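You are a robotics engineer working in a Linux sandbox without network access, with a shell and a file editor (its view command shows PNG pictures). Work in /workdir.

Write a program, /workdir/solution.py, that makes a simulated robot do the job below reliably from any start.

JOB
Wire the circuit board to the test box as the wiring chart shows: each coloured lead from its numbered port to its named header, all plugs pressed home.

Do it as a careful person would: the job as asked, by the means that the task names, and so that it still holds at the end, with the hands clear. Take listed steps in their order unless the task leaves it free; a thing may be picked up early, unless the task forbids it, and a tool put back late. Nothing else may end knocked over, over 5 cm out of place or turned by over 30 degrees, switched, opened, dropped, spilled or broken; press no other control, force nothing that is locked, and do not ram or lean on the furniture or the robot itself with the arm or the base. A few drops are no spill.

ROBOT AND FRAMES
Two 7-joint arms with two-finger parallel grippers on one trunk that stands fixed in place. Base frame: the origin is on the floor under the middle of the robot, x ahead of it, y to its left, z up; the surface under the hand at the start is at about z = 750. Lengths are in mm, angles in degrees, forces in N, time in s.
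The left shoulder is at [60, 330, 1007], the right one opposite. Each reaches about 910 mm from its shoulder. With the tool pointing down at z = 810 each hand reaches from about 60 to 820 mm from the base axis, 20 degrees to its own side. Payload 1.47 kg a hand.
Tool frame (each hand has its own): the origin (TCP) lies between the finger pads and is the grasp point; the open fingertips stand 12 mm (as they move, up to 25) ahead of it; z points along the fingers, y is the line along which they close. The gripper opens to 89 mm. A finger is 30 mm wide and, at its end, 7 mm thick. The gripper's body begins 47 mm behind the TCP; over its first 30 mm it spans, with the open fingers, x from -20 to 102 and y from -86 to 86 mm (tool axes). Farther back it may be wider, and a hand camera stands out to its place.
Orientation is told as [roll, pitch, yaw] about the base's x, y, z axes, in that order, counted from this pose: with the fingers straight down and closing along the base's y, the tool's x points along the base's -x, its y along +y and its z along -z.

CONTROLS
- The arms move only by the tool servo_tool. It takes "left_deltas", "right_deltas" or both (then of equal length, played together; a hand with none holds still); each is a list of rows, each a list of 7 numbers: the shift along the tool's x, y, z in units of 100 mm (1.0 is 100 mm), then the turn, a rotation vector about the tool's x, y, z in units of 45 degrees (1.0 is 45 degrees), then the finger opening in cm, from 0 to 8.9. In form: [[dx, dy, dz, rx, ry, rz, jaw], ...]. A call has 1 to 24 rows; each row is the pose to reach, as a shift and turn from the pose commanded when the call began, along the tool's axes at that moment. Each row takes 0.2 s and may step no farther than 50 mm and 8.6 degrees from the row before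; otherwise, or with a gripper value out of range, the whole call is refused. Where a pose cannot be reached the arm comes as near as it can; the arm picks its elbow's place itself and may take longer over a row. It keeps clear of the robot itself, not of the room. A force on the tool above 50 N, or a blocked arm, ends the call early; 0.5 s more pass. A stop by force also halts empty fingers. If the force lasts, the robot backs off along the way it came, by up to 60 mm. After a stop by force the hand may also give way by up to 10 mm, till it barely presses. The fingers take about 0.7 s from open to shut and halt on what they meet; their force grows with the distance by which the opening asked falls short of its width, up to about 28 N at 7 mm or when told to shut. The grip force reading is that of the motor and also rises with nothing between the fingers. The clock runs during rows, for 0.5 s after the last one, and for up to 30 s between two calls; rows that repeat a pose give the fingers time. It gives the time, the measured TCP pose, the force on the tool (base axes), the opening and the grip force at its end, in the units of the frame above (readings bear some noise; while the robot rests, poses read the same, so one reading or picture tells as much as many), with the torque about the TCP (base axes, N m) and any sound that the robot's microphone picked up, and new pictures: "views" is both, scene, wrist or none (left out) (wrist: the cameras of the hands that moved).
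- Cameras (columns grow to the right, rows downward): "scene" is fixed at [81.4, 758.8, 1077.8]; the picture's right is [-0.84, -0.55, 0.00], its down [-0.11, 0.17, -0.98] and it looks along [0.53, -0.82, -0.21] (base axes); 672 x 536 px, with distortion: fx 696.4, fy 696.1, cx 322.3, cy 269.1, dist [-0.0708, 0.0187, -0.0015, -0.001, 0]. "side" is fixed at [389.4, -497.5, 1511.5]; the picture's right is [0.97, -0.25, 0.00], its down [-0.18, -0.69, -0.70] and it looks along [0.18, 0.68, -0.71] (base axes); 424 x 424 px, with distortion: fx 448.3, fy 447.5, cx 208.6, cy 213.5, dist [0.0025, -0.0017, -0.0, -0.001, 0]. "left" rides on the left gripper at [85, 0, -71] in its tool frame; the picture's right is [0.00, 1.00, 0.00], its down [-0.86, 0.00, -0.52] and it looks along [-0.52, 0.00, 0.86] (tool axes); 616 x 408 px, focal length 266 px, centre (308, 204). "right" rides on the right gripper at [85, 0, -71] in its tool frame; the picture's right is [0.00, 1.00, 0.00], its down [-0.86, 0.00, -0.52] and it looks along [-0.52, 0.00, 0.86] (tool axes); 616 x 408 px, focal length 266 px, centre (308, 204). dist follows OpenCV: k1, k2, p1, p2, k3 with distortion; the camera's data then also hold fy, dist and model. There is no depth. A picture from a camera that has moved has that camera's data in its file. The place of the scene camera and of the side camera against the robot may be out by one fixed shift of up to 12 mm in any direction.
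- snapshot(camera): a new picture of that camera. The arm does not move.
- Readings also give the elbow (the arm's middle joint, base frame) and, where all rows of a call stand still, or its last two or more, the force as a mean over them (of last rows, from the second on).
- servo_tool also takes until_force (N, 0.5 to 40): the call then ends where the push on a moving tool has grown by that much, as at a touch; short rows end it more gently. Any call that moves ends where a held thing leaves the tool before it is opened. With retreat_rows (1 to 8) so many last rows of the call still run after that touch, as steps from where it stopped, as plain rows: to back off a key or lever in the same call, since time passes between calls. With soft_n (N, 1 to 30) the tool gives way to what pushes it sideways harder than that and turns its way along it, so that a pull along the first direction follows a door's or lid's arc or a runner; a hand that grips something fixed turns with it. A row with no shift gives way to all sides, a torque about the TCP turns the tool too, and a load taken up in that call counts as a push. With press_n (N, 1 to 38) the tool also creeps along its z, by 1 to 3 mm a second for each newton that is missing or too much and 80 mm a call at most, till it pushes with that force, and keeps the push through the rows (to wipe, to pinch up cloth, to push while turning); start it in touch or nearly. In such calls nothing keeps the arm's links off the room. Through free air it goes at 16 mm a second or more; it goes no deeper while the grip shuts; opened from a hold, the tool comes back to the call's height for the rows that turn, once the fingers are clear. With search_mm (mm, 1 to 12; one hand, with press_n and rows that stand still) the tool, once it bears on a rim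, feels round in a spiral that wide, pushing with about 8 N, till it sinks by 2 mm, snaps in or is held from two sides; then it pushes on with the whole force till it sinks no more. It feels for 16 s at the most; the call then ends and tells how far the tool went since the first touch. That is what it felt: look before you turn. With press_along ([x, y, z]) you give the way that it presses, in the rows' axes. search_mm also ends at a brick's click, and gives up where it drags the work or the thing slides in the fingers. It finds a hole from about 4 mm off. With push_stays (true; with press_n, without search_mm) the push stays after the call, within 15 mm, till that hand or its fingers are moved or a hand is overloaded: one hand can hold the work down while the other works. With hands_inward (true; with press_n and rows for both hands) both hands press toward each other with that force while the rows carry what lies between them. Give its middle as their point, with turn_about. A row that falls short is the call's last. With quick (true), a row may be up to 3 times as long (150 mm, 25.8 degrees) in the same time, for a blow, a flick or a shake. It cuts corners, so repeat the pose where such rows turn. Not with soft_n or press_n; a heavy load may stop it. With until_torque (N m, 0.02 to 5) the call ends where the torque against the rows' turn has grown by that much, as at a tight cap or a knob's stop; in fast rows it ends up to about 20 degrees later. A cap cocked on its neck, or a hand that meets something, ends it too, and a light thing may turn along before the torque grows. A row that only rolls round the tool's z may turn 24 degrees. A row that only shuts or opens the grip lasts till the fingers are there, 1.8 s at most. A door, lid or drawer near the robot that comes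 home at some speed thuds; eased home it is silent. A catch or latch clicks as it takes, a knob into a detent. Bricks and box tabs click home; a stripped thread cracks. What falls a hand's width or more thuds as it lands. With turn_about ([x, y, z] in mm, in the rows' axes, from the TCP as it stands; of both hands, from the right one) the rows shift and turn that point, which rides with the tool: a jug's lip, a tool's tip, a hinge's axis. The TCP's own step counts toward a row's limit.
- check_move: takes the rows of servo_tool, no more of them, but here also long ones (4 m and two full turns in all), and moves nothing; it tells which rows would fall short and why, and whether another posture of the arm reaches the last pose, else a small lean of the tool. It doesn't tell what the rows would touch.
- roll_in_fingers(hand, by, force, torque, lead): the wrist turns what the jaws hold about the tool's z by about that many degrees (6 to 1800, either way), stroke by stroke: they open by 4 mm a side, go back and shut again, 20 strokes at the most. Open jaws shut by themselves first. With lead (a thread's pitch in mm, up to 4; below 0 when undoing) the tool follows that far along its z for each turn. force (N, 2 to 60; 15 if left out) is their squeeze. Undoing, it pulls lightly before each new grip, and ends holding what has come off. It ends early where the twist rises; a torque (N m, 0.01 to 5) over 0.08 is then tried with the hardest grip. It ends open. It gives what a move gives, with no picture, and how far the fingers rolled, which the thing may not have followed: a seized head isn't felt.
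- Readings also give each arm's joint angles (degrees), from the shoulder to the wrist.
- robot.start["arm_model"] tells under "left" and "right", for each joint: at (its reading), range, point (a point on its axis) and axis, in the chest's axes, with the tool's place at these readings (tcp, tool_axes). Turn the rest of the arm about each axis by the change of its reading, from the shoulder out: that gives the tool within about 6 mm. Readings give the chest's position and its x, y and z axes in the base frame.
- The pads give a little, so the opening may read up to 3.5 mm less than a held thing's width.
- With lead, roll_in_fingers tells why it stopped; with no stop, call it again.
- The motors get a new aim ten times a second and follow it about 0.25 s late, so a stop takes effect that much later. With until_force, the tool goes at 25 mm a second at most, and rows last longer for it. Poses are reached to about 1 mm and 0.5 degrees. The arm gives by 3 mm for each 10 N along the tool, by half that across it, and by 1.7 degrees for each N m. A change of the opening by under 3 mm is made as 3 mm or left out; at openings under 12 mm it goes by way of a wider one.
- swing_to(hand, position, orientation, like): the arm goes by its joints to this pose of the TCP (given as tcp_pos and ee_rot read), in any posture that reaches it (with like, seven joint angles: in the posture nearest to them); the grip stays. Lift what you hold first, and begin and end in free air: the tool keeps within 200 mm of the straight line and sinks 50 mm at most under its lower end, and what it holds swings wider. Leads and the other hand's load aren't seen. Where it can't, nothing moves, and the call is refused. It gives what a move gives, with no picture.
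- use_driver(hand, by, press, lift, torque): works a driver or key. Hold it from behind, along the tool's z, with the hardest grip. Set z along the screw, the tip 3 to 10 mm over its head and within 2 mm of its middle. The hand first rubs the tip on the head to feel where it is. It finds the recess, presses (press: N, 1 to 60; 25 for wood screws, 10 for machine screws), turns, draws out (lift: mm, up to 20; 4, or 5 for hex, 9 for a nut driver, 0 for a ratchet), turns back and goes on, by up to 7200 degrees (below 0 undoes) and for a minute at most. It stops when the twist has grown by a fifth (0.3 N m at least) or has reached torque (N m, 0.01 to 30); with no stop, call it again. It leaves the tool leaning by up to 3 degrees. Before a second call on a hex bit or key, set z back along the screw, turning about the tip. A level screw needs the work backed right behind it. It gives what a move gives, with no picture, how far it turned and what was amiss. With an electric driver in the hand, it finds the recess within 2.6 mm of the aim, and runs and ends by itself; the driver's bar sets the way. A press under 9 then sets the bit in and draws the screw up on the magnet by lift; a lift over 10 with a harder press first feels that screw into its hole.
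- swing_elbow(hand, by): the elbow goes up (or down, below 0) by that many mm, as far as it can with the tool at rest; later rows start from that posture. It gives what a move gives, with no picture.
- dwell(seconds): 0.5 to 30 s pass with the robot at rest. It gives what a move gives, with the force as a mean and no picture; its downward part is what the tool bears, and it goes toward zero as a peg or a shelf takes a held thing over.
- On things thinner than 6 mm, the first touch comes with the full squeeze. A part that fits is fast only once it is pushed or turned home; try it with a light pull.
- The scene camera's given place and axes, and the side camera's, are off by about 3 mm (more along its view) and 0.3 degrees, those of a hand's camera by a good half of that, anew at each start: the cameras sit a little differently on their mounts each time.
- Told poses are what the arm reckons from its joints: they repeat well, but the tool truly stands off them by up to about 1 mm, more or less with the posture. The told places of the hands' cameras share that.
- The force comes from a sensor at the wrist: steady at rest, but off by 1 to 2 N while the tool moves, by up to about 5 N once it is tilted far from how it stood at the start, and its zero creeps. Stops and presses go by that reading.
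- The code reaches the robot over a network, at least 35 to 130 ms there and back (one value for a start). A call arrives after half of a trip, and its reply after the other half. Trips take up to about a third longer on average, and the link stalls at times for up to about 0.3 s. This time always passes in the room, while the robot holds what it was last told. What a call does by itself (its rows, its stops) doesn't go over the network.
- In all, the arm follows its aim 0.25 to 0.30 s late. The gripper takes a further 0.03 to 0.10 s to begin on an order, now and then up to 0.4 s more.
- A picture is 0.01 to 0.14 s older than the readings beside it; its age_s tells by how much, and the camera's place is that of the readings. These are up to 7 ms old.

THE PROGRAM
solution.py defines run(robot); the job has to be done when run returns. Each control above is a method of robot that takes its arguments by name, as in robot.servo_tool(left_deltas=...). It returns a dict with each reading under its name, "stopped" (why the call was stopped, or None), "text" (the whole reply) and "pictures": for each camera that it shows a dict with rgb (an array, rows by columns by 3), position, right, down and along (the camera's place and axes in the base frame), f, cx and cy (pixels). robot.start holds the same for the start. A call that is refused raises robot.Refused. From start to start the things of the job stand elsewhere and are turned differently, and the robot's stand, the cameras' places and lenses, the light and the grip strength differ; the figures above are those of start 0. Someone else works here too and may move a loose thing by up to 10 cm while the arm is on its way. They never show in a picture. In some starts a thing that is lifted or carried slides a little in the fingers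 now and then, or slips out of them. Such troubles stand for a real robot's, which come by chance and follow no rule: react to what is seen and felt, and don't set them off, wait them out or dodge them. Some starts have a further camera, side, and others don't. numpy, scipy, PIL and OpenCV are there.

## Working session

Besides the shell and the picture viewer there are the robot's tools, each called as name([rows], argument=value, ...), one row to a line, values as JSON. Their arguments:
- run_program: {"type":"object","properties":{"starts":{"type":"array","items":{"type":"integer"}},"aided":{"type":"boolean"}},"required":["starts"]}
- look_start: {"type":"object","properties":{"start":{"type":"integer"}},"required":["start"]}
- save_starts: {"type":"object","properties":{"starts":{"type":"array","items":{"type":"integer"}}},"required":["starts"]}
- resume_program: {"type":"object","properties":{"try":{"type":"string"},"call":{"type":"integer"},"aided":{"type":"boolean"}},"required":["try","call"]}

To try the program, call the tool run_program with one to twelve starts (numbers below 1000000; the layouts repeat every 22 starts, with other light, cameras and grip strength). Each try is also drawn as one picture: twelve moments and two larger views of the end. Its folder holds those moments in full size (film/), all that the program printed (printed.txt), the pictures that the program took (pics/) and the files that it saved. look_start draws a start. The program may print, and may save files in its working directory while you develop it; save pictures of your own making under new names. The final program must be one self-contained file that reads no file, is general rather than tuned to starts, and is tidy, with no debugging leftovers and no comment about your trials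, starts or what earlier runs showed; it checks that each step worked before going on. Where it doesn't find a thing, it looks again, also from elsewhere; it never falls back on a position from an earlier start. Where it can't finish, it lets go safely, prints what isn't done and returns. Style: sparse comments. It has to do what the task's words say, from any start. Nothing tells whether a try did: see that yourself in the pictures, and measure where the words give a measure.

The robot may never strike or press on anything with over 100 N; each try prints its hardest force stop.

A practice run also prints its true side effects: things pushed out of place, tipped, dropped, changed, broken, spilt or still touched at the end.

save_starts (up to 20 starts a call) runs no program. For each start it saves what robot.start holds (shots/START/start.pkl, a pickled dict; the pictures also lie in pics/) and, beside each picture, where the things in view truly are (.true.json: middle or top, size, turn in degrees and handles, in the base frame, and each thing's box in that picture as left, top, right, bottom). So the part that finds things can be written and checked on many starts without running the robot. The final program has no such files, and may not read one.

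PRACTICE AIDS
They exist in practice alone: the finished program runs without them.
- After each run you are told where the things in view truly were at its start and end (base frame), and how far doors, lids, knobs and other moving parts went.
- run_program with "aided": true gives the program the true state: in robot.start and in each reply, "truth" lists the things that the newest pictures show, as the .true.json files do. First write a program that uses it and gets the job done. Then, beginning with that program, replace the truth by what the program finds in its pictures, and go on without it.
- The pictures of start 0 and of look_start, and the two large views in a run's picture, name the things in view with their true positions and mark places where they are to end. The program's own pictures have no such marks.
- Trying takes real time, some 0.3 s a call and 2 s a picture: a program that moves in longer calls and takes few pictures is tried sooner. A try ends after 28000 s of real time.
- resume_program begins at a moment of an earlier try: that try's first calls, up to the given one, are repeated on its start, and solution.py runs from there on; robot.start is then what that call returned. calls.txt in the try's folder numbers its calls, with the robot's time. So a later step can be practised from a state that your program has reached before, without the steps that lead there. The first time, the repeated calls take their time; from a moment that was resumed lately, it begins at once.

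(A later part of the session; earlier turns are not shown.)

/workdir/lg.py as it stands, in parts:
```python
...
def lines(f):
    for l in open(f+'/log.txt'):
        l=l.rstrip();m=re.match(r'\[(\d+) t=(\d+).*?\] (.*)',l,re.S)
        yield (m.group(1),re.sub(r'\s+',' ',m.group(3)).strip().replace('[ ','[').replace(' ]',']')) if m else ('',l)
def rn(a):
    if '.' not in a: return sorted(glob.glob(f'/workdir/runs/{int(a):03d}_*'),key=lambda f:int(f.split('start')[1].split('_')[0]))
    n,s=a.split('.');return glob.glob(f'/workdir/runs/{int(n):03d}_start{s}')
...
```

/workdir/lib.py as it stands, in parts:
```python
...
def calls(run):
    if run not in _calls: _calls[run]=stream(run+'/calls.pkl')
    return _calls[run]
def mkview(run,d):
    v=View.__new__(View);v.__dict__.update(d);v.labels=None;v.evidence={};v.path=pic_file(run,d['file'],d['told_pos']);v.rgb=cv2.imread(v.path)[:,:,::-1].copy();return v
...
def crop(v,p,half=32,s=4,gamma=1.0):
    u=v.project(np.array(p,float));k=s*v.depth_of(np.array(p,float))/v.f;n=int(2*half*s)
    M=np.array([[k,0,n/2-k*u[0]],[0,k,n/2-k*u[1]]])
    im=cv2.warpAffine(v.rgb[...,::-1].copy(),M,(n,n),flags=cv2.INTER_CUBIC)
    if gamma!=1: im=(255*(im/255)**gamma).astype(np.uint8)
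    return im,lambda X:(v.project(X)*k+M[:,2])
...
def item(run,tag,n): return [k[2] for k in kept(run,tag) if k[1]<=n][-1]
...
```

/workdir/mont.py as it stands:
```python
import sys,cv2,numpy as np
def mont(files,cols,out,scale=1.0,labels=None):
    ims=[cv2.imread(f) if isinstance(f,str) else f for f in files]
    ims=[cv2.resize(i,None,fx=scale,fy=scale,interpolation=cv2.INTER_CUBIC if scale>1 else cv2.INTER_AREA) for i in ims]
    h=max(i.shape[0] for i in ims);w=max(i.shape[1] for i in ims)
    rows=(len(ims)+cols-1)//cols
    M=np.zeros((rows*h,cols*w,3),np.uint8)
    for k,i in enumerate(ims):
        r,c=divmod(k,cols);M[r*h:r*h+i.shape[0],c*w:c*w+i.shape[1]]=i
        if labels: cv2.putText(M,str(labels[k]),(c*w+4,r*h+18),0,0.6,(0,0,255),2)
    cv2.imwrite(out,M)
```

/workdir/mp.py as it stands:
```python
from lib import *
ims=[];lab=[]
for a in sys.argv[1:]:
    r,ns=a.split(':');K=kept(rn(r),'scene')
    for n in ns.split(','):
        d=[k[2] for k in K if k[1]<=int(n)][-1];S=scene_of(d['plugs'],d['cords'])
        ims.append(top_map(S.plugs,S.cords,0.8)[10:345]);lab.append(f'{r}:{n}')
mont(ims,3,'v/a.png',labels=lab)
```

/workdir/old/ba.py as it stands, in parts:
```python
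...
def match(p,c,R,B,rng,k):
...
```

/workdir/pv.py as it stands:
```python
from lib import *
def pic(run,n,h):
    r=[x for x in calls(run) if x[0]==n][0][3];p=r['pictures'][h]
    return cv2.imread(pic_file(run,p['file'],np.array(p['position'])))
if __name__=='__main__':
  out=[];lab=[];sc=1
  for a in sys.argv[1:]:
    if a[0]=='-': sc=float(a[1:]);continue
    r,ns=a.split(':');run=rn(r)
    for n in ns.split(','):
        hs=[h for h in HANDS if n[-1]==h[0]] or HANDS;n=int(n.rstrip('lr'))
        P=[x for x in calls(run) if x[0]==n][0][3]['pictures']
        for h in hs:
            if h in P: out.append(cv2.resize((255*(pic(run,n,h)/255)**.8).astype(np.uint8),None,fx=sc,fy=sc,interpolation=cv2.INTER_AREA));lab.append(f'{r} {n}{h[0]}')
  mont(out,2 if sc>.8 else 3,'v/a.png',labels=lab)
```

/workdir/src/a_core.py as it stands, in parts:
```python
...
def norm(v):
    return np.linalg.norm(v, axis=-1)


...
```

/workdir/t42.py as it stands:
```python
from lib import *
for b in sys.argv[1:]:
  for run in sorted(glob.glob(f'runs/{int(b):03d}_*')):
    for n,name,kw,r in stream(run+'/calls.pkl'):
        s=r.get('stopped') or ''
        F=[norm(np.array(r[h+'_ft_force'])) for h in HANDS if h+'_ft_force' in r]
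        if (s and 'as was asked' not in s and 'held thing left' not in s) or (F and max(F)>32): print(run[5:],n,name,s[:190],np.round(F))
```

```bash
cd /workdir; export OMP_NUM_THREADS=1 OPENBLAS_NUM_THREADS=1; ls runs | cut -c1-3 | uniq -c | tr '\n' ' '; python t42.py 10 11 12 13 14 15 16 17 2>&1| grep -v blocked | cut -c1-150 | head -40; python - <<'E'
from lib import *
C={c[0]:c for c in calls('runs/019_start69')}
for n in (86,87,88,116,117):
    print(n,C[n][2]);r=C[n][3];print({k:v for k,v in r.items() if 'gripper' in k or 'ft_' in k}); print([l for l in r['text'].splitlines() if 'heard' in l])
E
python pv.py 19.69:84r,94r,113
```

```text
      1 003       4 004       1 005       1 006       2 007      10 008      10 009       6 010      12 011       1 012       1 013       2 014      12 015       1 016      12 017       1 018      12 019 010_start0 126 servo_tool  [32.  1.]
010_start0 127 servo_tool  [34.  1.]
010_start0 128 servo_tool  [35.  1.]
010_start0 129 servo_tool  [35.  1.]
010_start0 131 servo_tool  [33.  1.]
010_start0 132 servo_tool  [35.  1.]
010_start0 133 servo_tool  [32.  1.]
010_start0 134 servo_tool  [35.  1.]
010_start0 135 servo_tool  [38.  1.]
010_start0 136 servo_tool  [41.  1.]
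010_start0 137 servo_tool  [36.  1.]
010_start0 170 servo_tool stopped in row 2 (left hand): it sank and bears again, or is held from two sides; the commanded pose is now the measured one
010_start0 210 servo_tool stopped in row 2 (left hand): it sank and bears again, or is held from two sides; the commanded pose is now the measured one
010_start18 126 servo_tool stopped in row 2 (left hand): it sank and bears again, or is held from two sides; the commanded pose is now the measured on
010_start18 215 servo_tool  [ 1. 32.]
010_start18 216 servo_tool  [ 1. 33.]
010_start18 217 servo_tool  [ 1. 35.]
010_start3 185 servo_tool stopped in row 2 (left hand): it sank and bears again, or is held from two sides; the commanded pose is now the measured one
010_start6 143 servo_tool  [ 1. 34.]
010_start6 144 servo_tool  [ 1. 36.]
010_start6 145 servo_tool  [ 1. 32.]
010_start9 124 servo_tool stopped in row 2 (left hand): it sank and bears again, or is held from two sides; the commanded pose is now the measured one
010_start9 140 servo_tool  [33.  1.]
011_start24 74 servo_tool  [ 1. 35.]
011_start24 90 servo_tool  [ 1. 34.]
011_start24 119 servo_tool  [ 1. 34.]
011_start24 134 servo_tool  [ 1. 36.]
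011_start33 111 servo_tool  [33.  1.]
011_start33 126 servo_tool  [33.  2.]
011_start33 127 servo_tool  [35.  2.]
011_start33 141 servo_tool  [36.  2.]
011_start33 154 servo_tool  [33.  2.]
011_start33 155 servo_tool  [38.  2.]
Traceback (most recent call last):
  File "/workdir/t42.py", line 4, in <module>
    for n,name,kw,r in stream(run+'/calls.pkl'):
                       ~~~~~~^^^^^^^^^^^^^^^^^^
  File "/workdir/lib.py", line 21, in stream
    with open(f,'rb') as o:
         ~~~~^^^^^^^^
86 {'right_deltas': [[0.002783983160424922, 0.004014757389311196, 0.40469553089539223, 0.006204217696271426, 0.003810858992518404, -0.0013031560536873987, 2.0]], 'until_force': 6.0}
{'left_tcp_pos': [566.9, 567.0, 1067.2], 'left_ee_rot': [0.0, 0.0, -179.9], 'left_ft_force': [0.4, -0.6, -0.6], 'left_ft_torque': [0.11, 0.04, 0.01], 'left_gripper_width': 31.7, 'left_gripper_force': 0.0, 'left_joint angles': [-24.2, 16.8, -1.1, 79.1, 0.4, 84.0, -25.2], 'left_elbow': [183.0, 386.0, 1272.1], 'right_ft_force': [-0.2, -0.1, -0.5], 'right_ft_torque': [0.02, -0.03, 0.0], 'right_gripper_width': 19.9, 'right_gripper_force': 0.0}
[]
87 {'right_deltas': [[0.0, 0.0, 0.0, 0.0, 0.0, 0.0, 0.0], [0.0, 0.0, 0.0, 0.0, 0.0, 0.0, 0.0], [0.0, 0.0, 0.0, 0.0, 0.0, 0.0, 0.0]]}
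{'left_tcp_pos': [566.9, 567.2, 1067.7], 'left_ee_rot': [0.0, 0.1, -179.9], 'left_ft_force': [0.1, -0.5, -1.1], 'left_mean force': [0.43, -0.53, -0.56], 'left_ft_torque': [0.1, 0.0, 0.01], 'left_gripper_width': 31.7, 'left_gripper_force': 0.0, 'left_joint angles': [-24.2, 16.8, -1.1, 79.1, 0.4, 84.1, -25.2], 'left_elbow': [183.0, 386.0, 1272.1], 'right_ft_force': [-1.1, 0.7, -0.5], 'right_ft_torque': [-0.03, -0.04, 0.01], 'right_gripper_width': 1.9, 'right_gripper_force': 27.8}
[]
88 {'right_deltas': [[0.0, 0.0, 0.0, 0.0, 0.0, 0.0, 2.0], [0.0, 0.0, 0.0, 0.0, 0.0, 0.0, 2.0], [0.0, 0.0, 0.0, 0.0, 0.0, 0.0, 2.0]]}
{'left_tcp_pos': [566.9, 566.9, 1067.2], 'left_ee_rot': [0.0, 0.0, -179.9], 'left_ft_force': [0.3, -0.5, -0.6], 'left_mean force': [0.27, -0.48, -0.54], 'left_ft_torque': [0.08, 0.03, 0.02], 'left_gripper_width': 31.7, 'left_gripper_force': 0.0, 'left_joint angles': [-24.2, 16.8, -1.1, 79.1, 0.4, 84.0, -25.2], 'left_elbow': [183.0, 386.0, 1272.1], 'right_ft_force': [-0.2, 0.0, -0.2], 'right_ft_torque': [0.0, -0.01, 0.0], 'right_gripper_width': 19.9, 'right_gripper_force': 0.1}
[]
116 {'left_deltas': [[0.0019664737857920805, -1.289889737403149e-05, 0.014011084782232612, 0.0003157185551316399, -0.0005004126945718973, -0.00041024068166659354, 0.0], [0.003932947571584148, -2.5797794748063967e-05, 0.028022169564465082, 0.0006315983443776725, -0.001000723663903441, -0.0008204813190366729, 0.0], [0.005899421357376229, -3.869669212216655e-05, 0.04203325434669769, 0.0009476393513542284, -0.0015009328820169846, -0.001230721867813719, 0.0], [0.007865895143168296, -5.159558949619899e-05, 0.056044339128930164, 0.0012638415596774276, -0.0020010403229348685, -0.0016409622837012, 0.0], [0.009832368928960377, -6.449448687023052e-05, 0.07005542391116278, 0.0015802049529633846, -0.0025010459606794187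, -0.0020512025224025637, 0.0]], 'until_force': 3.0}
{'left_tcp_pos': [619.8, 28.5, 823.4], 'left_ee_rot': [-0.5, -5.2, -90.2], 'left_ft_force': [-0.1, -0.2, 0.4], 'left_ft_torque': [0.09, -0.11, 0.01], 'left_gripper_width': 12.7, 'left_gripper_force': 27.7, 'left_joint angles': [50.9, 44.5, -32.9, 84.2, 32.4, 58.7, 98.6], 'left_elbow': [230.8, 163.9, 1185.0], 'right_ft_force': [0.3, -2.4, -1.8], 'right_ft_torque': [0.38, -0.13, 0.24], 'right_gripper_width': 31.7, 'right_gripper_force': 0.0}
[]
117 {'left_deltas': [[0.00884836171257234, -0.007464087140897231, 0.04468934594296203, -0.0008455822319619866, -0.0025217516924460497, -0.004261817422877148, 0.0], [0.00884836171257234, -0.007464087140897231, 0.04468934594296203, -0.0008455822319619866, -0.0025217516924460497, -0.004261817422877148, 0.0]], 'until_force': 16.91809222257119}
{'left_tcp_pos': [620.3, 23.5, 832.2], 'left_ee_rot': [-0.7, -4.9, -90.0], 'left_ft_force': [0.3, -0.5, -1.6], 'left_ft_torque': [0.0, -0.1, 0.04], 'left_gripper_width': 2.9, 'left_gripper_force': 27.7, 'left_joint angles': [51.1, 44.5, -33.1, 82.6, 31.8, 60.4, 99.8], 'left_elbow': [230.8, 163.9, 1185.0], 'right_ft_force': [0.3, -2.1, -1.6], 'right_ft_torque': [0.33, -0.11, 0.2], 'right_gripper_width': 31.7, 'right_gripper_force': 0.0}
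[]
```

View /workdir/v/a.png

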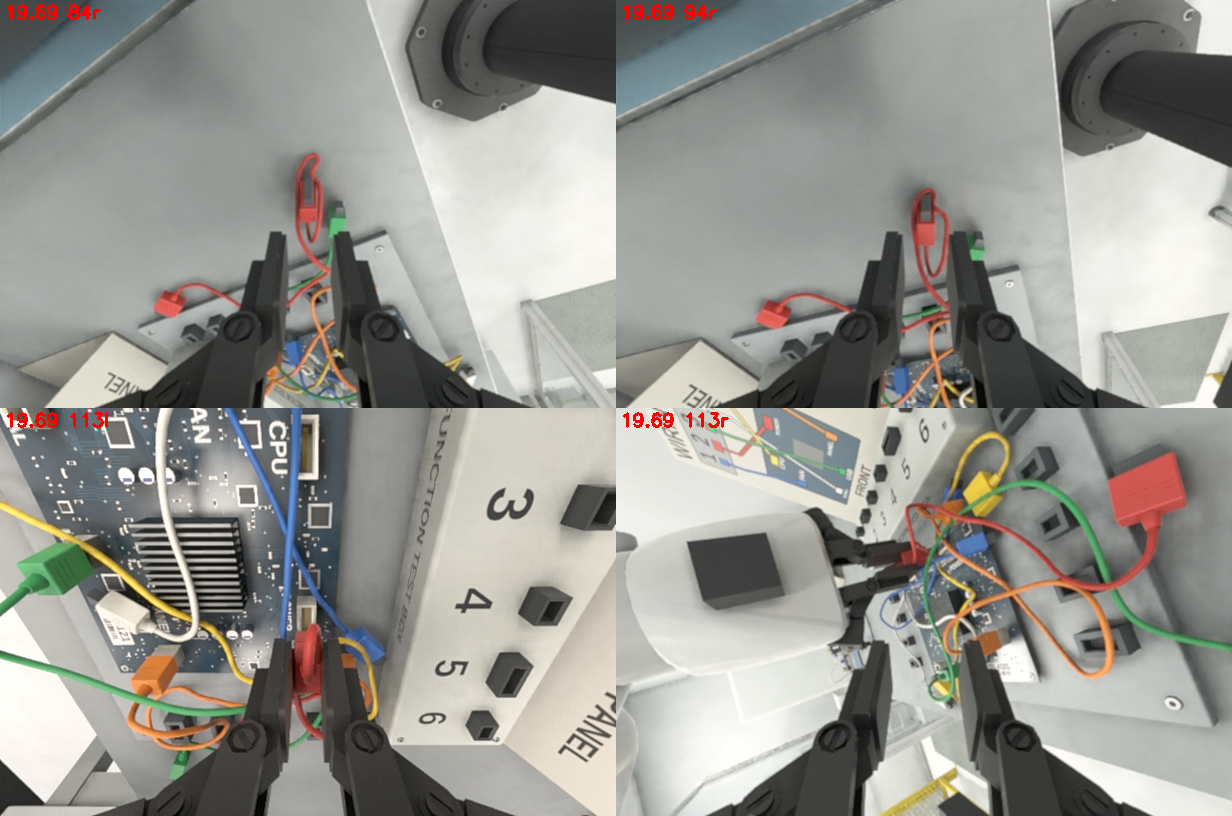

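```bash
cd /workdir; export OMP_NUM_THREADS=1 OPENBLAS_NUM_THREADS=1; python t42.py 14 15 17 2>&1| cut -c1-170 | head -30; python - <<'E'
from lg import *
import numpy as np,collections
for kind in ('shut','took'):
    S=[]
    for b in ('15','17','19'):
        for f in rn(b):
            for n,l in lines(f):
                m=re.match(kind+r' ([\d.]+) \[([\d.]+)\]',l)
                if m: S.append(float(m[1])-float(m[2]))
    S=np.array(S);print(kind,len(S));e=[-30,-3.5,-1,-.3,.15,.35,.7,1.2,2,3,4.5,30];print(list(zip(e,np.histogram(S,e)[0])))
E
python lg.py 19.70 -r196:400 -w170 | cut -c1-170
```

```text
015_start44 228 servo_tool  [38. 36.]
015_start46 633 servo_tool stopped in row 1 (right hand): the force on the tool passed its limit at 50 N (the readings are from after the stop); the commanded pose is now
015_start47 259 servo_tool stopped in row 2 (left hand): the force on the tool passed its limit at 50 N (the readings are from after the stop); the commanded pose is now 
015_start47 316 servo_tool stopped in row 2 (left hand): the force on the tool passed its limit at 50 N (the readings are from after the stop); the commanded pose is now 
015_start48 764 servo_tool stopped in row 15 (left hand): the force on the tool passed its limit at 56 N (the readings are from after the stop) (hand on the other arm); t
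015_start48 765 servo_tool stopped in row 3 (left hand): the force on the tool passed its limit at 51 N (the readings are from after the stop) (hand on the other arm); th
015_start48 878 servo_tool stopped in row 1 (left hand): the force on the tool passed its limit at 50 N (the readings are from after the stop); the commanded pose is now 
015_start49 498 servo_tool stopped in row 15 (right hand): the force on the tool passed its limit at 50 N (the readings are from after the stop); the commanded pose is no
015_start49 501 servo_tool stopped in row 4 (right hand): the force on the tool passed its limit at 56 N (the readings are from after the stop) (hand on the other arm); t
015_start51 37 servo_tool stopped in row 3 (left hand): the force on the tool passed its limit at 50 N (the readings are from after the stop); the commanded pose is now t
015_start51 41 servo_tool stopped in row 1 (left hand): the force on the tool passed its limit at 50 N (the readings are from after the stop); the commanded pose is now t
015_start52 162 servo_tool stopped in row 3 (left hand): the force on the tool passed its limit at 50 N (the readings are from after the stop) (hand on the other arm); th
015_start52 478 servo_tool stopped in row 4 (left hand): the force on the tool passed its limit at 50 N (the readings are from after the stop); the commanded pose is now 
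015_start52 685 servo_tool stopped in row 17 (left hand): the force on the tool passed its limit at 53 N (the readings are from after the stop) (hand on the other arm); t
015_start52 688 servo_tool stopped in row 4 (left hand): the force on the tool passed its limit at 57 N (the readings are from after the stop) (hand on the other arm); th
015_start54 805 servo_tool  [35. 36.]
015_start54 806 servo_tool stopped in row 3 (left hand): the force on the tool passed its limit at 50 N (the readings are from after the stop) (hand on the other arm); th
017_start60 786 servo_tool stopped in row 16 (left hand): the arm was blocked (forearm on something outside); the commanded pose is now the measured one [2. 1.]
017_start64 351 servo_tool stopped in row 9 (left hand): the arm was blocked; the commanded pose is now the measured one [1. 1.]
017_start66 226 servo_tool stopped in row 2 (left hand): the arm was blocked (arm near the other arm); the commanded pose is now the measured one [1. 1.]
shut 604
[(-30, np.int64(21)), (-3.5, np.int64(5)), (-1, np.int64(1)), (-0.3, np.int64(387)), (0.15, np.int64(68)), (0.35, np.int64(87)), (0.7, np.int64(15)), (1.2, np.int64(3)), (2, np.int64(4)), (3, np.int64(8)), (4.5, np.int64(5))]
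took 458
[(-30, np.int64(1)), (-3.5, np.int64(0)), (-1, np.int64(5)), (-0.3, np.int64(306)), (0.15, np.int64(54)), (0.35, np.int64(71)), (0.7, np.int64(6)), (1.2, np.int64(3)), (2, np.int64(3)), (3, np.int64(2)), (4.5, np.int64(7))]
== 019_start70
196 survey [2, 2, 2, 1, 2, 2] 5 []
196 STEP 6 8.0 l white [98.2 56.2 37.7] direct w12 o25 a99 r-50 f11 ang40 tilt24 roll0 [8. 8.6 8.7 9. 9.4 9.5 9.5 10.8]
197 near 0.47 fit 0.65 0.69 [0.2 -0. 0.4] [-0.1 -0.8 -1.8]
200 shut 16.5 [12.] [79.8] [0.7 0.8 -0.1] None
200 SETBACK the fingers missed the plug
206 survey [2, 2, 2, 2, 2, 2] 5 []
206 STEP 7 11.8 l white [99.7 51.1 41.8] direct w16 o29 a91 r-42 f7 ang30 tilt37 roll0 [8.5 8.7 9.5 10.2 11.1 11.8 11.8 12.1]
207 near 0.38 fit 0.52 0.73 [0.4 0.3 0.1] [0.4 -0.1 -0.1]
210 shut 16.5 [16.] [92.5] [0.6 0.4 0.7] None
211 spread left [165.8 82.8 395.] [0.5 -0.6 -0.6]
215 way direct {'direct': 5.0, 'pass': inf, 'pass twice': inf, 'shift': 9.8}
215 seat left SERIAL tool [[0.87, 0.0, 0.5], [0.5, 0.0, -0.87]]
217 held [0.6 0.8] 0.5 fit 0.26 71.96 [4.2 -0.4 -3.8] [0.1 -18.3 -0.1]
217 area [144.9] angle [48.3] cost 5.27
220 held [0.6 0.7 0.6] 0.5 fit 0.24 62.91 [-1.3 -0.1 -0.7] [-0.2 -7.3 0.6]
220 area [163.9] angle [55.5] cost 7.82
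225 held [0.6 0.7 0.7] 0.5 fit 0.16 52.18 [-0.5 0.1 2.8] [0.1 5.5 -0.5]
225 area [107.7] angle [50.] cost 5.88
225 sweep [-1. 0. 0.]
234 probe (0, 0) [0.6 0.6] 10.1 9.7@7/0 9.7@11/1 9.8@16/2 9.8 [3.8 1.1 -0.4] 15.9
245 probe (1.8, 0) [13.7 1.3] 9.9 9.0@8/2 9.2@9/2 8.6@15/1 8.1@19/2 6.5@21/6 -1.9@18/12 -1.9 [2.6 1.2 1.] 15.9
250 held [0.5 0.7 0.6] -0.1 fit 0.56 80.62 [7. 0.2 0.8] [-0. 39.1 -0.3]
250 area [90.] angle [11.] cost 3.07
256 probe (0, 0) [0.1 0.4] 8.3 7.7@6/2 7.7@11/2 7.5@16/3 7.5 [4.7 0.6 1.6] 15.9
264 probe (1.8, 0) [2. -0.] 7.6 6.9@5/1 6.7@11/2 6.7@16/3 6.7 [3.9 -0.4 -2.4] 15.9
278 SETBACK the plug was not seated
278 lay down [-65.2 255.2 45.3]
279 carry STOP the force on the tool changed by [-2.8 -199.8 7.7] [0.1 -0. -4.3] 15.9 [101. 45. -70. 118. 51. 46. 3.]
280 carry STOP the force on the tool changed by [-1.3 -200. 10.1] [-1. 0.1 -3.4] 15.9 [101. 44. -70. 118. 50. 47. 3.]
287 untwist left [125.9 -24.8 -127.5 77.8 -19. 86.8 -3.4]
288 untwist right [114.5 -29.2 -115.7 77.5 -26.2 88.8 -4.]
289 survey [1, 2, 2, 2, 2, 2] 5 []
289 STEP 8 5.6 l white [-57.3 51.2 51.9] pass w16 o29 a95 r13 f-55 ang170 tilt22 roll0 [5. 5.6 6.1 6.2 7.2 7.9 9. 9.8]
290 near 0.56 fit 0.53 0.76 [0. -0.2 -0.1] [0.1 -0.1 0.7]
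293 shut 16.5 [16.] [83.9] [0.9 1.4 0.1] None
294 carry STOP the force on the tool changed by [4.3 2.1 -25.9] [1.4 1.5 -3.6] 16.5 [17. 18. 25. 123. -45. 39. 37.]
295 carry STOP the force on the tool changed by [6.9 1.8 -20.6] [1.4 1. 1.4] 12.0 [17. 17. 25. 122. -44. 39. 37.]
295 SETBACK the lead could not be carried
295 lay down [-65. 222.9 33.]
296 carry STOP the force on the tool changed by [-11. -168.8 37.6] [1.1 1.1 -2.9] 12.0 [16. 16. 26. 123. -43. 40. 36.]
303 survey [1, 2, 2, 2, 2, 2] 5 []
303 STEP 9 5.5 l white [-37.1 51.6 46.7] pass w16 o29 a96 r14 f-52 ang180 tilt11 roll0 [5.2 5.5 5.5 5.8 6.8 8.7 9.1 10.1]
304 near 0.5 fit 0.57 0.63 [0.3 -0.1 0.] [0.6 -0.2 -0.]
307 shut 16.5 [16.] [100.7] [1.4 1.3 0.3] None
308 carry STOP the force on the tool changed by [-2.6 -1.5 -26.5] [-0.9 0.3 -4.7] 16.5 [35. 28. -7. 102. 17. 55. -44.]
309 carry STOP the force on the tool changed by [-5.8 -1.8 -20.7] [-0.1 0.3 -6.5] 16.5 [35. 27. -7. 102. 16. 57. -43.]
310 carry STOP the force on the tool changed by [-6.9 -0.9 -19.5] [-0.2 0.4 -7.1] 15.9 [35. 28. -6. 101. 16. 58. -43.]
310 SETBACK the lead could not be carried
310 lay down [-55.8 257.1 38.3]
311 carry STOP the force on the tool changed by [14.3 -197. 26.2] [-0.4 0. -7.3] 15.9 [35. 28. -6. 101. 16. 58. -42.]
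312 carry STOP the force on the tool changed by [12.6 -197.7 26.6] [-0.1 -0.2 -7.3] 15.9 [34. 27. -6. 101. 16. 58. -42.]
318 go fell short l [0.1 1.4 -0.] [171. -47. -131. 62. -28. 78. 32.] r [-169.8 -70. -16.2] [64. 60. -100. 117. -92. -87. 175.]
321 untwist left [135.1 -26.7 -124.4 82.3 -19.6 81. 10.6]
322 untwist right [-5.2 47.9 -34.1 39. -148.3 -94.7 168.1]
323 survey [1, 2, 2, 2, 2, 2] 5 []
323 STEP 10 9.2 l white [-36.9 54.3 52.8] pass w16 o29 a95 r13 f-55 ang170 tilt24 roll0 [4.7 5.9 6.9 8.5 9. 9.2 9.5 9.8]
324 near 0.46 fit 0.51 0.78 [-0. 0.1 0.1] [-0.3 0. -0.7]
327 shut 16.5 [16.] [109.2] [1.4 1.5 -0.5] None
328 carry STOP the force on the tool changed by [-8. -1.7 -28.2] [-1. 0.3 -5.5] 16.5 [10. 41. 22. 83. 1. 76. -41.]
329 carry STOP the force on the tool changed by [-10.9 -1.9 -24.9] [-0.9 -0.1 -7.2] 15.9 [10. 41. 22. 83. 1. 77. -40.]
330 carry STOP the force on the tool changed by [-10.5 -1.6 -15.4] [1.6 1.5 1.7] 0.0 [10. 41. 22. 81. 1. 79. -40.]
330 SETBACK the lead could not be carried
336 survey [1, 2, 2, 2, 2, 2] 5 []
336 STEP 11 9.3 l white [-44.3 53.4 55.5] pass w16 o29 a96 r14 f-52 ang180 tilt13 roll0 [5.8 6. 6.9 9.3 9.3 9.5 9.5 10.1]
337 near 0.5 fit 0.41 0.79 [0.1 0.1 -0.1] [0.9 0.9 1.2]
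340 shut 16.5 [16.] [93.2] [1.4 1.3 0.4] None
341 carry STOP the force on the tool changed by [-2.8 -3.5 -27.7] [-0.6 0.6 -6.3] 16.5 [44. 25. -17. 108. 27. 51. -51.]
342 carry STOP the force on the tool changed by [-5.3 -4.4 -25.7] [-0.7 0.3 -8.4] 15.9 [44. 24. -16. 108. 26. 52. -51.]
343 carry STOP the force on the tool changed by [-6. -3.7 -17.] [1. 1.1 0.4] 0.0 [43. 24. -16. 107. 26. 54. -50.]
343 SETBACK the lead could not be carried
350 untwist left [120.8 -26.8 -119.6 78.7 -23. 87.4 -0.5]
351 untwist right [113.5 -29.4 -114.7 78.1 -26.4 88.8 -3.6]
352 survey [1, 2, 2, 2, 2, 2] 5 []
352 STEP 12 9.4 l TUG white [-40.1 53.4 54.2] fit0.8 at [-47.2 96.3 22.8] tilt0 [4.6 6.1 7.2 8. 8.1 8.3 9.4 9.4]
356 cord 2.1 [1.2 1.1 0.1]
357 carry STOP the force on the tool changed by [-0.3 -0.8 -36.7] [1. 1.2 -0.6] 2.1 [19. 24. 12. 115. -7. 42. 94.]
358 carry STOP the force on the tool changed by [-1.9 -1.1 -33.5] [1.3 0.8 -0.3] 2.1 [19. 24. 12. 115. -7. 42. 93.]
358 SETBACK the lead could not be carried
358 lay down [27.4 240. 28.9]
359 carry STOP the force on the tool changed by [-47.9 -164. -31.4] [1.1 -0.7 -2.3] 2.1 [19. 24. 12. 115. -7. 43. 93.]
360 carry STOP the force on the tool changed by [-47.1 -164.1 -30.4] [1.3 -0.2 -2.1] 2.1 [20. 23. 12. 114. -7. 43. 93.]
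366 survey [1, 2, 2, 2, 2, 2] 5 []
366 STEP 13 9.4 l white [-32.1 40.6 48.8] pass w12 o25 a95 r14 f-58 ang160 tilt13 roll0 [5.9 5.9 6.9 8.8 9.4 9.4 9.6 10.]
367 near 0.4 fit 0.17 0.63 [0.2 -0.1 -0.2] [-0.2 1. 0.]
370 shut 12.0 [12.] [105.3] [1.6 0.5 0.5] None
371 carry STOP the force on the tool changed by [-6.2 2.4 -26.9] [-0.1 1.3 -4.9] 12.0 [52. 43. -27. 81. 20. 74. 25.]
372 carry STOP the force on the tool changed by [-7.5 3. -23.1] [-1.2 1.6 -7.7] 12.0 [52. 42. -27. 81. 19. 75. 26.]
373 carry STOP the force on the tool changed by [-10.7 6.4 -19.6] [-1.3 1.8 -8.8] 12.0 [53. 41. -27. 83. 18. 74. 26.]
373 SETBACK the lead could not be carried
373 lay down [-48. 258.8 43.1]
374 carry STOP the force on the tool changed by [23.5 -215.8 21.9] [-0.3 1.8 -6.9] 12.0 [52. 41. -27. 83. 18. 74. 26.]
375 carry STOP the force on the tool changed by [23.3 -214.9 22.] [-0.4 1.6 -6.5] 12.0 [52. 41. -26. 83. 18. 74. 26.]
382 go fell short l [-0.1 0.7 0.3] [169. -48. -127. 62. -32. 78. 34.] r [-169.6 -72.5 -15.3] [63. 63. -101. 117. -90. -90. 175.]
385 untwist left [127.2 -28.2 -118. 81.6 -23.1 83.7 8.4]
386 untwist right [-13.9 48.9 -9.1 32.4 -166.9 -95.2 174.7]
387 survey [1, 2, 2, 2, 2, 2] 5 []
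387 STEP 14 11.4 r TUG white [-34.7 48.4 53.7] fit0.7 at [-57.5 77.3 26.8] tilt25 [5.9 6. 7. 7.7 8. 10.2 10.2 11.3]
391 cord 2.4 [-0.1 -1. -0.9]
392 carry STOP the force on the tool changed by [4.6 -9.3 -41.6] [-0.1 -1.5 -2.8] 2.4 [30. 42. 25. 89. -43. 69. 11.]
393 carry STOP the force on the tool changed by [5.5 -10.3 -40.] [0.1 -0.7 -2.4] 2.4 [30. 42. 25. 88. -43. 69. 11.]
393 SETBACK the lead could not be carried
393 lay down [-13.5 185.4 41.1]
394 carry STOP the force on the tool changed by [-13.9 -108.9 -49.3] [-0.6 -1.5 -3.4] 2.4 [30. 42. 24. 89. -43. 69. 11.]
395 carry STOP the force on the tool changed by [-14. -109.8 -48.3] [-0. -1.4 -3.1] 2.4 [30. 42. 24. 89. -43. 69. 11.]
```

```bash
cd /workdir; export OMP_NUM_THREADS=1 OPENBLAS_NUM_THREADS=1; python mp.py 19.70:9,196,206,289,401,891
```

```text
(no output)
```

View /workdir/v/a.png

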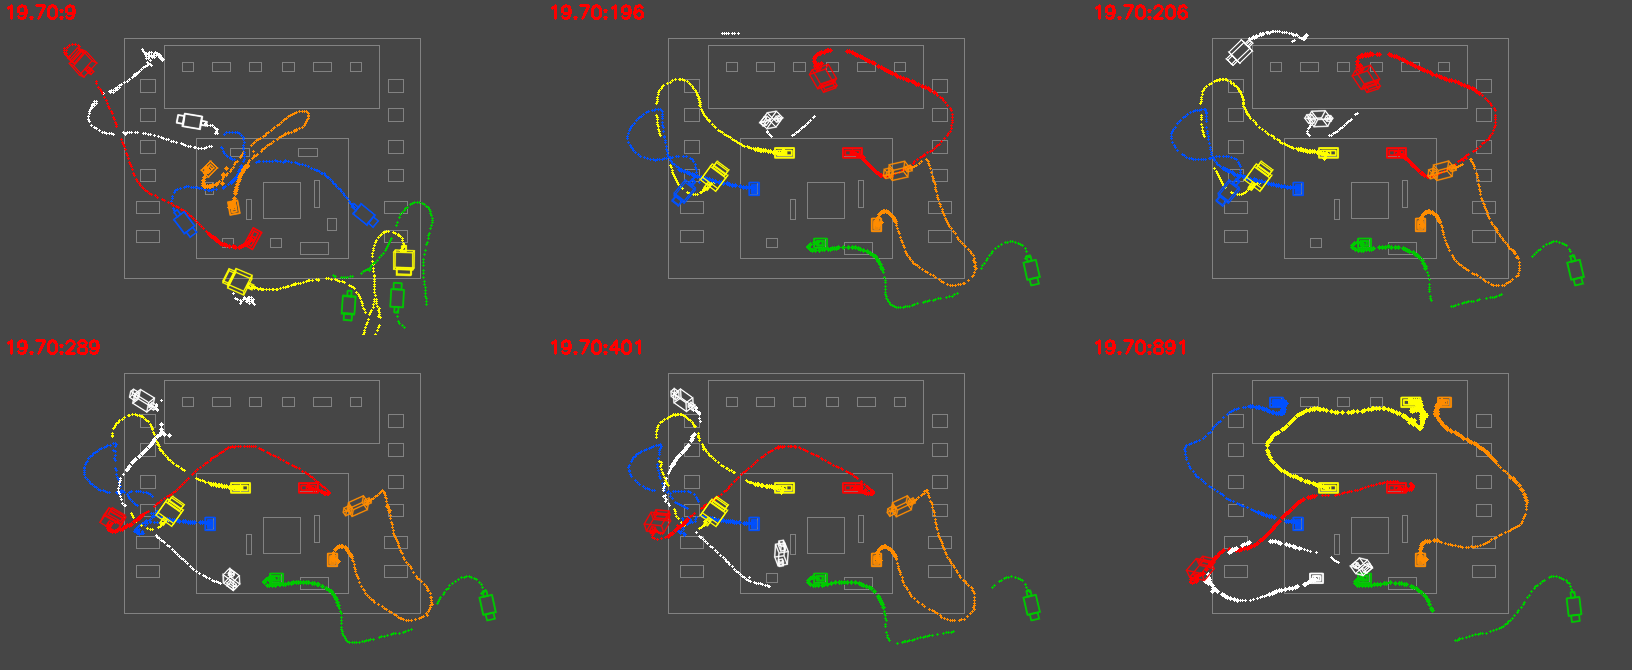

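```bash
cd /workdir; export OMP_NUM_THREADS=1 OPENBLAS_NUM_THREADS=1; cat > cv.py <<'E'
from lib import *
# cv.py run:call:x,y,z[:half]  crops of a survey's views round a place
out=[];lab=[]
for a in sys.argv[1:]:
    f=a.split(':');run=rn(f[0]);d=item(run,'scene',int(f[1]));p=np.array(eval(f[2]),float);half=int(f[3]) if len(f)>3 else 50
    V=[mkview(run,v) for v in d['views']];V.sort(key=lambda v:norm(v.pos-p))
    for v in V[:4]: out.append(crop(v,p,half,190/half,0.8)[0]);lab.append(a[:12])
mont(out,4,'v/a.png',labels=lab)
E
python cv.py 19.70:206:160,0,60:60 19.70:289:20,175,20 19.70:891:-40,195,15; python lg.py 19.70 -r206:232 -a -w170 | cut -c1-170
```

```text
== 019_start70
206 go None l [0.3 0.5 1.] [40. 38. -31. 66. 21. 83. 11.] r [0.3 -0.2 -0.2] [26. 42. -16. 59. 12. 76. 12.]
206 shares [0.6 0.9 0.7 0.9 0.5 0.7 0.5 0.8]
206 seated? FAN [-0.3 -0.1 0.2] 1.11 0.82
206 seated? POWER [-0.5 -0.3 -0.] 2.64 0.89
206 seated? USB [-0.2 0.2 0.1] 3.09 0.79
206 seated? CPU [-0.4 0.3 -0.1] 2.05 0.94
206 seated? PANEL [-0.7 0.3 -0.] 0.6 0.91
206 survey [2, 2, 2, 2, 2, 2] 5 []
206 STEP 7 11.8 l white [99.7 51.1 41.8] direct w16 o29 a91 r-42 f7 ang30 tilt37 roll0 [8.5 8.7 9.5 10.2 11.1 11.8 11.8 12.1]
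207 go None l [0.2 -0.4 -0.2] [63. 54. -33. 66. -11. 68. -4.] r [0.3 -0.3 -1.3] [0. 18. -26. 79. 8. 84. -26.]
207 near 0.38 fit 0.52 0.73 [0.4 0.3 0.1] [0.4 -0.1 -0.1]
209 down None [0.4 0.4 -0.1] [0.9 0.8 0.3]
210 shut 16.5 [16.] [92.5] [0.6 0.4 0.7] None
211 carry None [0.1 -0.6 0.6] [0.6 0.6 -0.6] 16.5 [60. 55. -33. 69. -12. 64. -4.]
211 spread left [165.8 82.8 395.] [0.5 -0.6 -0.6]
212 carry None [-0.3 -0.6 0.4] [1.1 0.7 -0.6] 16.5 [21. 21. -4. 80. 42. 41. -56.]
213 carry None [-0.5 -0. -0.3] [1.5 0.8 -0.2] 16.5 [16. -18. -14. 123. 45. 46. -72.]
214 carry None [-1.1 -0. -0.7] [1.3 1.2 -0.4] 16.5 [19. -14. -15. 133. 57. 37. -87.]
215 carry None [-0.7 0.2 0.5] [0.9 1. 0.] 16.5 [31. 0. -6. 137. 102. 19. -119.]
215 way direct {'direct': 5.0, 'pass': inf, 'pass twice': inf, 'shift': 9.8}
215 seat left SERIAL tool [[0.87, 0.0, 0.5], [0.5, 0.0, -0.87]]
216 carry None [-0.2 0. 1.1] [1.1 0.8 0.2] 16.5 [114. 45. -71. 130. 57. 21. 4.]
217 go None r [1.2 -0.5 -1.4] [13. 15. -11. 127. 74. 67. -48.] l [-0.2 0.1 0.1] [114. 45. -71. 131. 57. 21. 4.]
217 held [0.6 0.8] 0.5 fit 0.26 71.96 [4.2 -0.4 -3.8] [0.1 -18.3 -0.1]
217 area [144.9] angle [48.3] cost 5.27
218 carry None [0.1 -0.2 -0.4] [0.7 0.5 0.1] 16.5 [109. 45. -53. 135. 70. -11. 0.]
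219 go None r [0.3 -0.1 -0.2] [13. 15. -10. 127. 74. 67. -48.] l [0. 0.1 0.1] [109. 45. -53. 135. 70. -11. 0.]
220 go None r [0.2 0.5 -0.3] [21. -12. 9. 158. 142. 31. -65.] l [0.2 0.1 0.] [109. 45. -53. 135. 70. -12. 0.]
220 held [0.6 0.7 0.6] 0.5 fit 0.24 62.91 [-1.3 -0.1 -0.7] [-0.2 -7.3 0.6]
220 area [163.9] angle [55.5] cost 7.82
223 carry None [0.6 0.4 -1.8] [1. 0.2 -0.3] 16.5 [101. 45. -42. 134. 71. -25. 1.]
224 go None r [-0.1 -0.5 0.] [13. 15. -10. 127. 74. 67. -48.] l [-0.4 -0.2 -0.1] [102. 45. -42. 134. 71. -25. 1.]
225 go None r [-0.4 0.1 -0.2] [21. -12. 10. 158. 143. 30. -65.] l [-0.1 -0.1 -0.1] [102. 45. -42. 134. 71. -25. 1.]
225 held [0.6 0.7 0.7] 0.5 fit 0.16 52.18 [-0.5 0.1 2.8] [0.1 5.5 -0.5]
225 area [107.7] angle [50.] cost 5.88
225 sweep [-1. 0. 0.]
```

View /workdir/v/a.png

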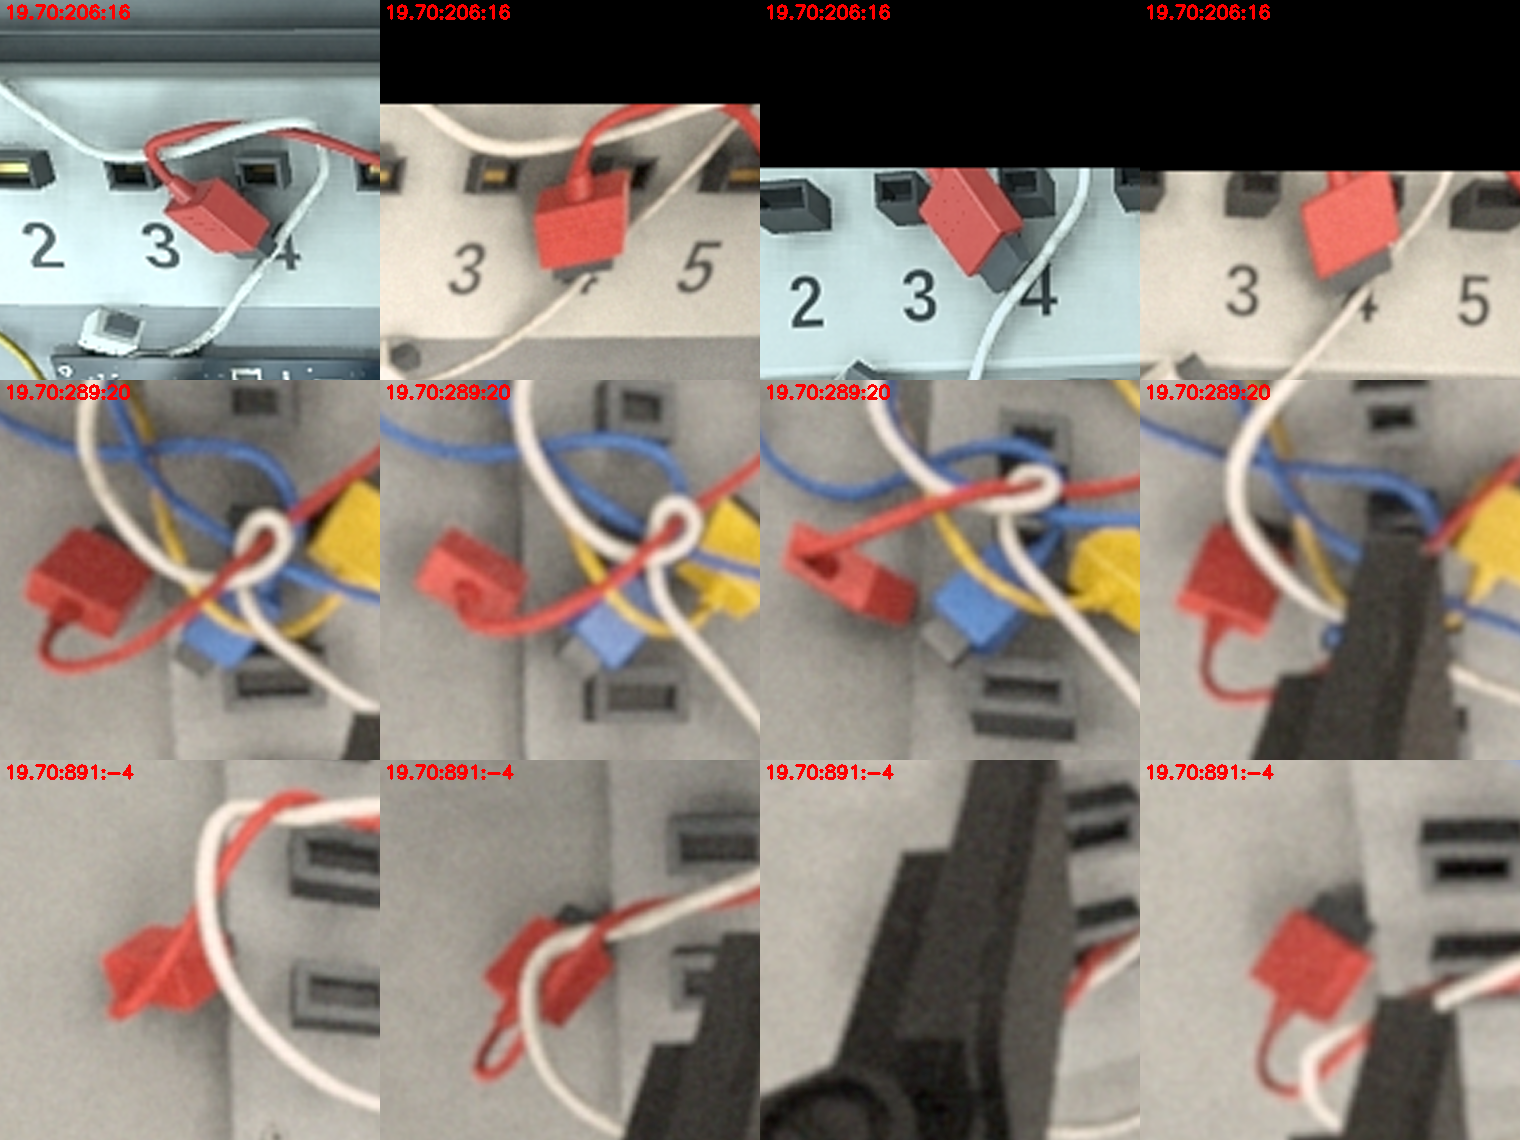

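```bash
cd /workdir; export OMP_NUM_THREADS=1 OPENBLAS_NUM_THREADS=1; python cv.py 19.70:289:-50,55,35:40 19.70:621:-50,55,35:40 19.70:891:-50,20,35:60; python lg.py 19.70 -r593:700 -w150 | cut -c1-150
```

```text
== 019_start70
593 survey [1, 2, 2, 2, 2, 2] 5 []
593 STEP 27 15.9 r white [-30.4 22.7 51.1] pass w16 o29 a95 r13 f-55 ang170 tilt25 roll0 [5.9 6.8 8. 8.4 8.6 9.6 10.1 11.2]
594 near 0.72 fit 0.42 0.62 [-0.2 -0.1 -0.1] [1. 0.3 -0.2]
597 shut 15.9 [16.] [97.2] [1.4 0.1 0.] None
598 carry STOP the force on the tool changed by [-7.4 3.3 -27.7] [-1.5 1.5 -5.2] 15.9 [38. 43. -20. 80. 32. 80. 97.]
599 carry STOP the force on the tool changed by [-9.4 3.3 -26.6] [0.4 1.8 -6.1] 15.9 [38. 43. -19. 80. 31. 80. 98.]
600 carry STOP the held thing left the tool; th [-4.3 1.7 1.] [1.7 0.5 0.1] 0.0 [38. 42. -20. 77. 31. 84. 99.]
600 SETBACK the lead could not be carried
606 go fell short l [-0.2 -0.9 0.1] [169. -49. -126. 62. -33. 78. 34.] r [-171. -69.6 -16.5] [64. 60. -100. 117. -92. -87. 175.]
609 untwist left [131.4 -30.9 -117.2 81.2 -24.7 82.7 13.4]
610 untwist right [-4.3 48.1 -37.9 39.8 -145.2 -95. 166.6]
611 survey [1, 2, 2, 2, 2, 2] 5 []
611 STEP 28 15.8 l TUG white [6.8 220.2 8.6] fit0.8 at [44.9 220.9 22.2] tilt0 [6. 7. 8.1 8.9 9.7 10.1 10.6 11.3]
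615 cord 0.0 [1.9 0.8 0.3]
615 SETBACK the fingers missed the cord
621 survey [1, 2, 2, 2, 2, 2] 5 []
621 STEP 29 16.0 l white [12. 237.6 7.8] pass w12 o25 a101 r14 f-22 ang90 tilt1 roll0 [6. 6.8 6.9 8. 9. 10. 11.2 11.2]
622 near 0.63 fit 0.74 0.83 [-0.2 -0.1 0.2] [0.4 -0.4 0.3]
625 shut 12.0 [12.] [94.4] [1.7 0.6 0.4] None
626 spread left [16.9 180.1 395.] [0.4 0. -0.9]
628 carry STOP the force on the tool changed by [-3. 10.1 -52.4] [0.9 0.1 -1.3] 12.3 [57. -3. -35. 106. -11. 57. -82.]
629 carry STOP the force on the tool changed by [-4.4 10.3 -43.2] [0.7 -0.6 -2.9] 12.3 [56. -4. -34. 106. -11. 58. -93.]
629 way pass {'direct': inf, 'pass': 3.5, 'pass twice': inf, 'shift': 9.8}
629 handover 3.1 [0. 100. 200.] [0. 0.7 -0.7] entry [30. 0. -3.] area [200.] [0.] [12.]
632 held [0.5 0.8] 0.0 fit -0.07 95.17 [0.6 -0.4 0.3] [0.1 2.8 0.1]
635 took 12.0 [12.] [0.7 1.6 -0.1] None
638 way direct {'direct': 0.3, 'pass': inf, 'pass twice': 5.9, 'shift': 9.8}
638 seat right SERIAL tool [[0.0, -1.0, 0.0], [0.0, 0.0, -1.0]]
641 held [0.7 0.4] 0.0 fit 0.37 111.46 [0.5 -0.2 0.9] [0.3 2.5 -0.2]
641 area [161.] angle [2.5] cost 0.45
648 probe (0, 0) [-1.1 0.9] 8.9 7.8@6/3 7.7@10/2 5.0@10/1 0.4@11/1SNAP 0.4 [-0.2 0.3 -0.3] 12.0
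655 go fell short l [-0.4 -0.4 0.8] [170. -48. -128. 62. -31. 78. 33.] r [-170.7 -70.4 -15.8] [64. 60. -100. 117. -92. -88. 176.]
658 untwist left [128. -27.5 -119.5 81.6 -22. 83.5 7.8]
659 untwist right [-14.3 47.8 -7.3 34.4 -168.2 -93.9 175.]
660 survey [1, 2, 2, 2, 2, 2] 6 []
660 STEP 30 6.4 l white [-32.5 14.5 44.3] pass w12 o20 a85 r13 f-53 ang140 tilt6 roll0 [5.8 6. 6.4 6.9 7.1 8.1 8.1 9.]
661 near 0.37 fit 0.37 0.48 [0.1 0.1 -0.1] [-0.2 0.5 0.4]
664 shut 12.3 [12.] [71.4] [1.5 1. 0.9] None
665 carry STOP the force on the tool changed by [0.4 3. -30.] [1.3 2.5 -3.2] 12.3 [22. 35. 21. 94. -22. 56. -14.]
666 carry STOP the force on the tool changed by [-0.3 3.2 -26.5] [1.6 2.6 -4.9] 12.0 [22. 35. 21. 93. -21. 57. -15.]
667 carry STOP the force on the tool changed by [-0.8 5.8 -24.] [1.4 2.9 -5.6] 12.0 [22. 35. 21. 94. -21. 57. -15.]
667 SETBACK the lead could not be carried
667 lay down [37. 292.8 38.5]
668 carry STOP the force on the tool changed by [-68.7 -289.1 19.7] [1. 3.1 -5.6] 12.0 [22. 34. 21. 94. -21. 57. -15.]
669 carry STOP the force on the tool changed by [-67.3 -288.5 20.2] [0.8 3.6 -5.4] 12.0 [22. 35. 21. 94. -21. 57. -15.]
675 survey [1, 2, 2, 2, 2, 2] 6 []
675 STEP 31 7.4 r white [-28.3 14.8 46.5] pass w12 o25 a95 r14 f-58 ang160 tilt26 roll0 [5.9 6.8 6.9 7.4 9.1 10. 10.1 10.5]
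676 near 0.69 fit 0.2 0.66 [0. 0.1 0.2] [1.9 -1.3 0.4]
679 shut 12.0 [12.] [91.5] [0.6 1.3 -0.1] None
680 carry STOP the force on the tool changed by [-2.5 6.3 -29.4] [-0.7 2.2 -4.] 12.0 [35. 27. -12. 108. 40. 48. 53.]
681 carry STOP the force on the tool changed by [-1.2 7.1 -27.] [-0.7 2.7 -5.7] 12.0 [35. 27. -11. 108. 39. 48. 54.]
682 carry STOP the force on the tool changed by [-4.9 7.4 -24.8] [-0.4 2.8 -8.] 12.0 [35. 26. -12. 109. 38. 48. 55.]
682 SETBACK the lead could not be carried
682 lay down [-18. 250.5 43.7]
683 carry STOP the force on the tool changed by [-5.6 -254.9 9.8] [-0.3 2.8 -6.4] 12.0 [35. 26. -11. 109. 38. 48. 55.]
684 carry STOP the force on the tool changed by [-5. -253.5 11.7] [-0.7 3.1 -7.] 12.0 [35. 26. -11. 109. 38. 48. 55.]
690 go fell short l [0.7 -0.2 -0.1] [170. -48. -129. 62. -31. 78. 33.] r [-170.6 -69.6 -16.1] [64. 59. -100. 117. -92. -87. 175.]
693 untwist left [128.8 -27.3 -120.4 81.4 -22. 83.6 7.6]
694 untwist right [-14.4 49.3 -6.9 31.6 -168.5 -95.5 175.2]
695 survey [1, 2, 2, 2, 2, 2] 6 []
695 STEP 32 8.6 l white [-23.5 13.5 46.9] pass w12 o25 a83 r13 f-42 ang130 tilt15 roll0 [5.9 6.8 6.9 8.6 8.7 9.1 9.2 9.7]
696 near 0.5 fit 0.48 0.68 [0. -0. 0.] [0.2 0.4 -0.]
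699 shut 12.3 [12.] [76.7] [1.4 1.2 0.2] None
700 carry STOP the force on the tool changed by [2.6 1.6 -27.6] [1.2 2.5 -4.6] 12.0 [22. 28. 18. 107. -30. 37. 13.]
```

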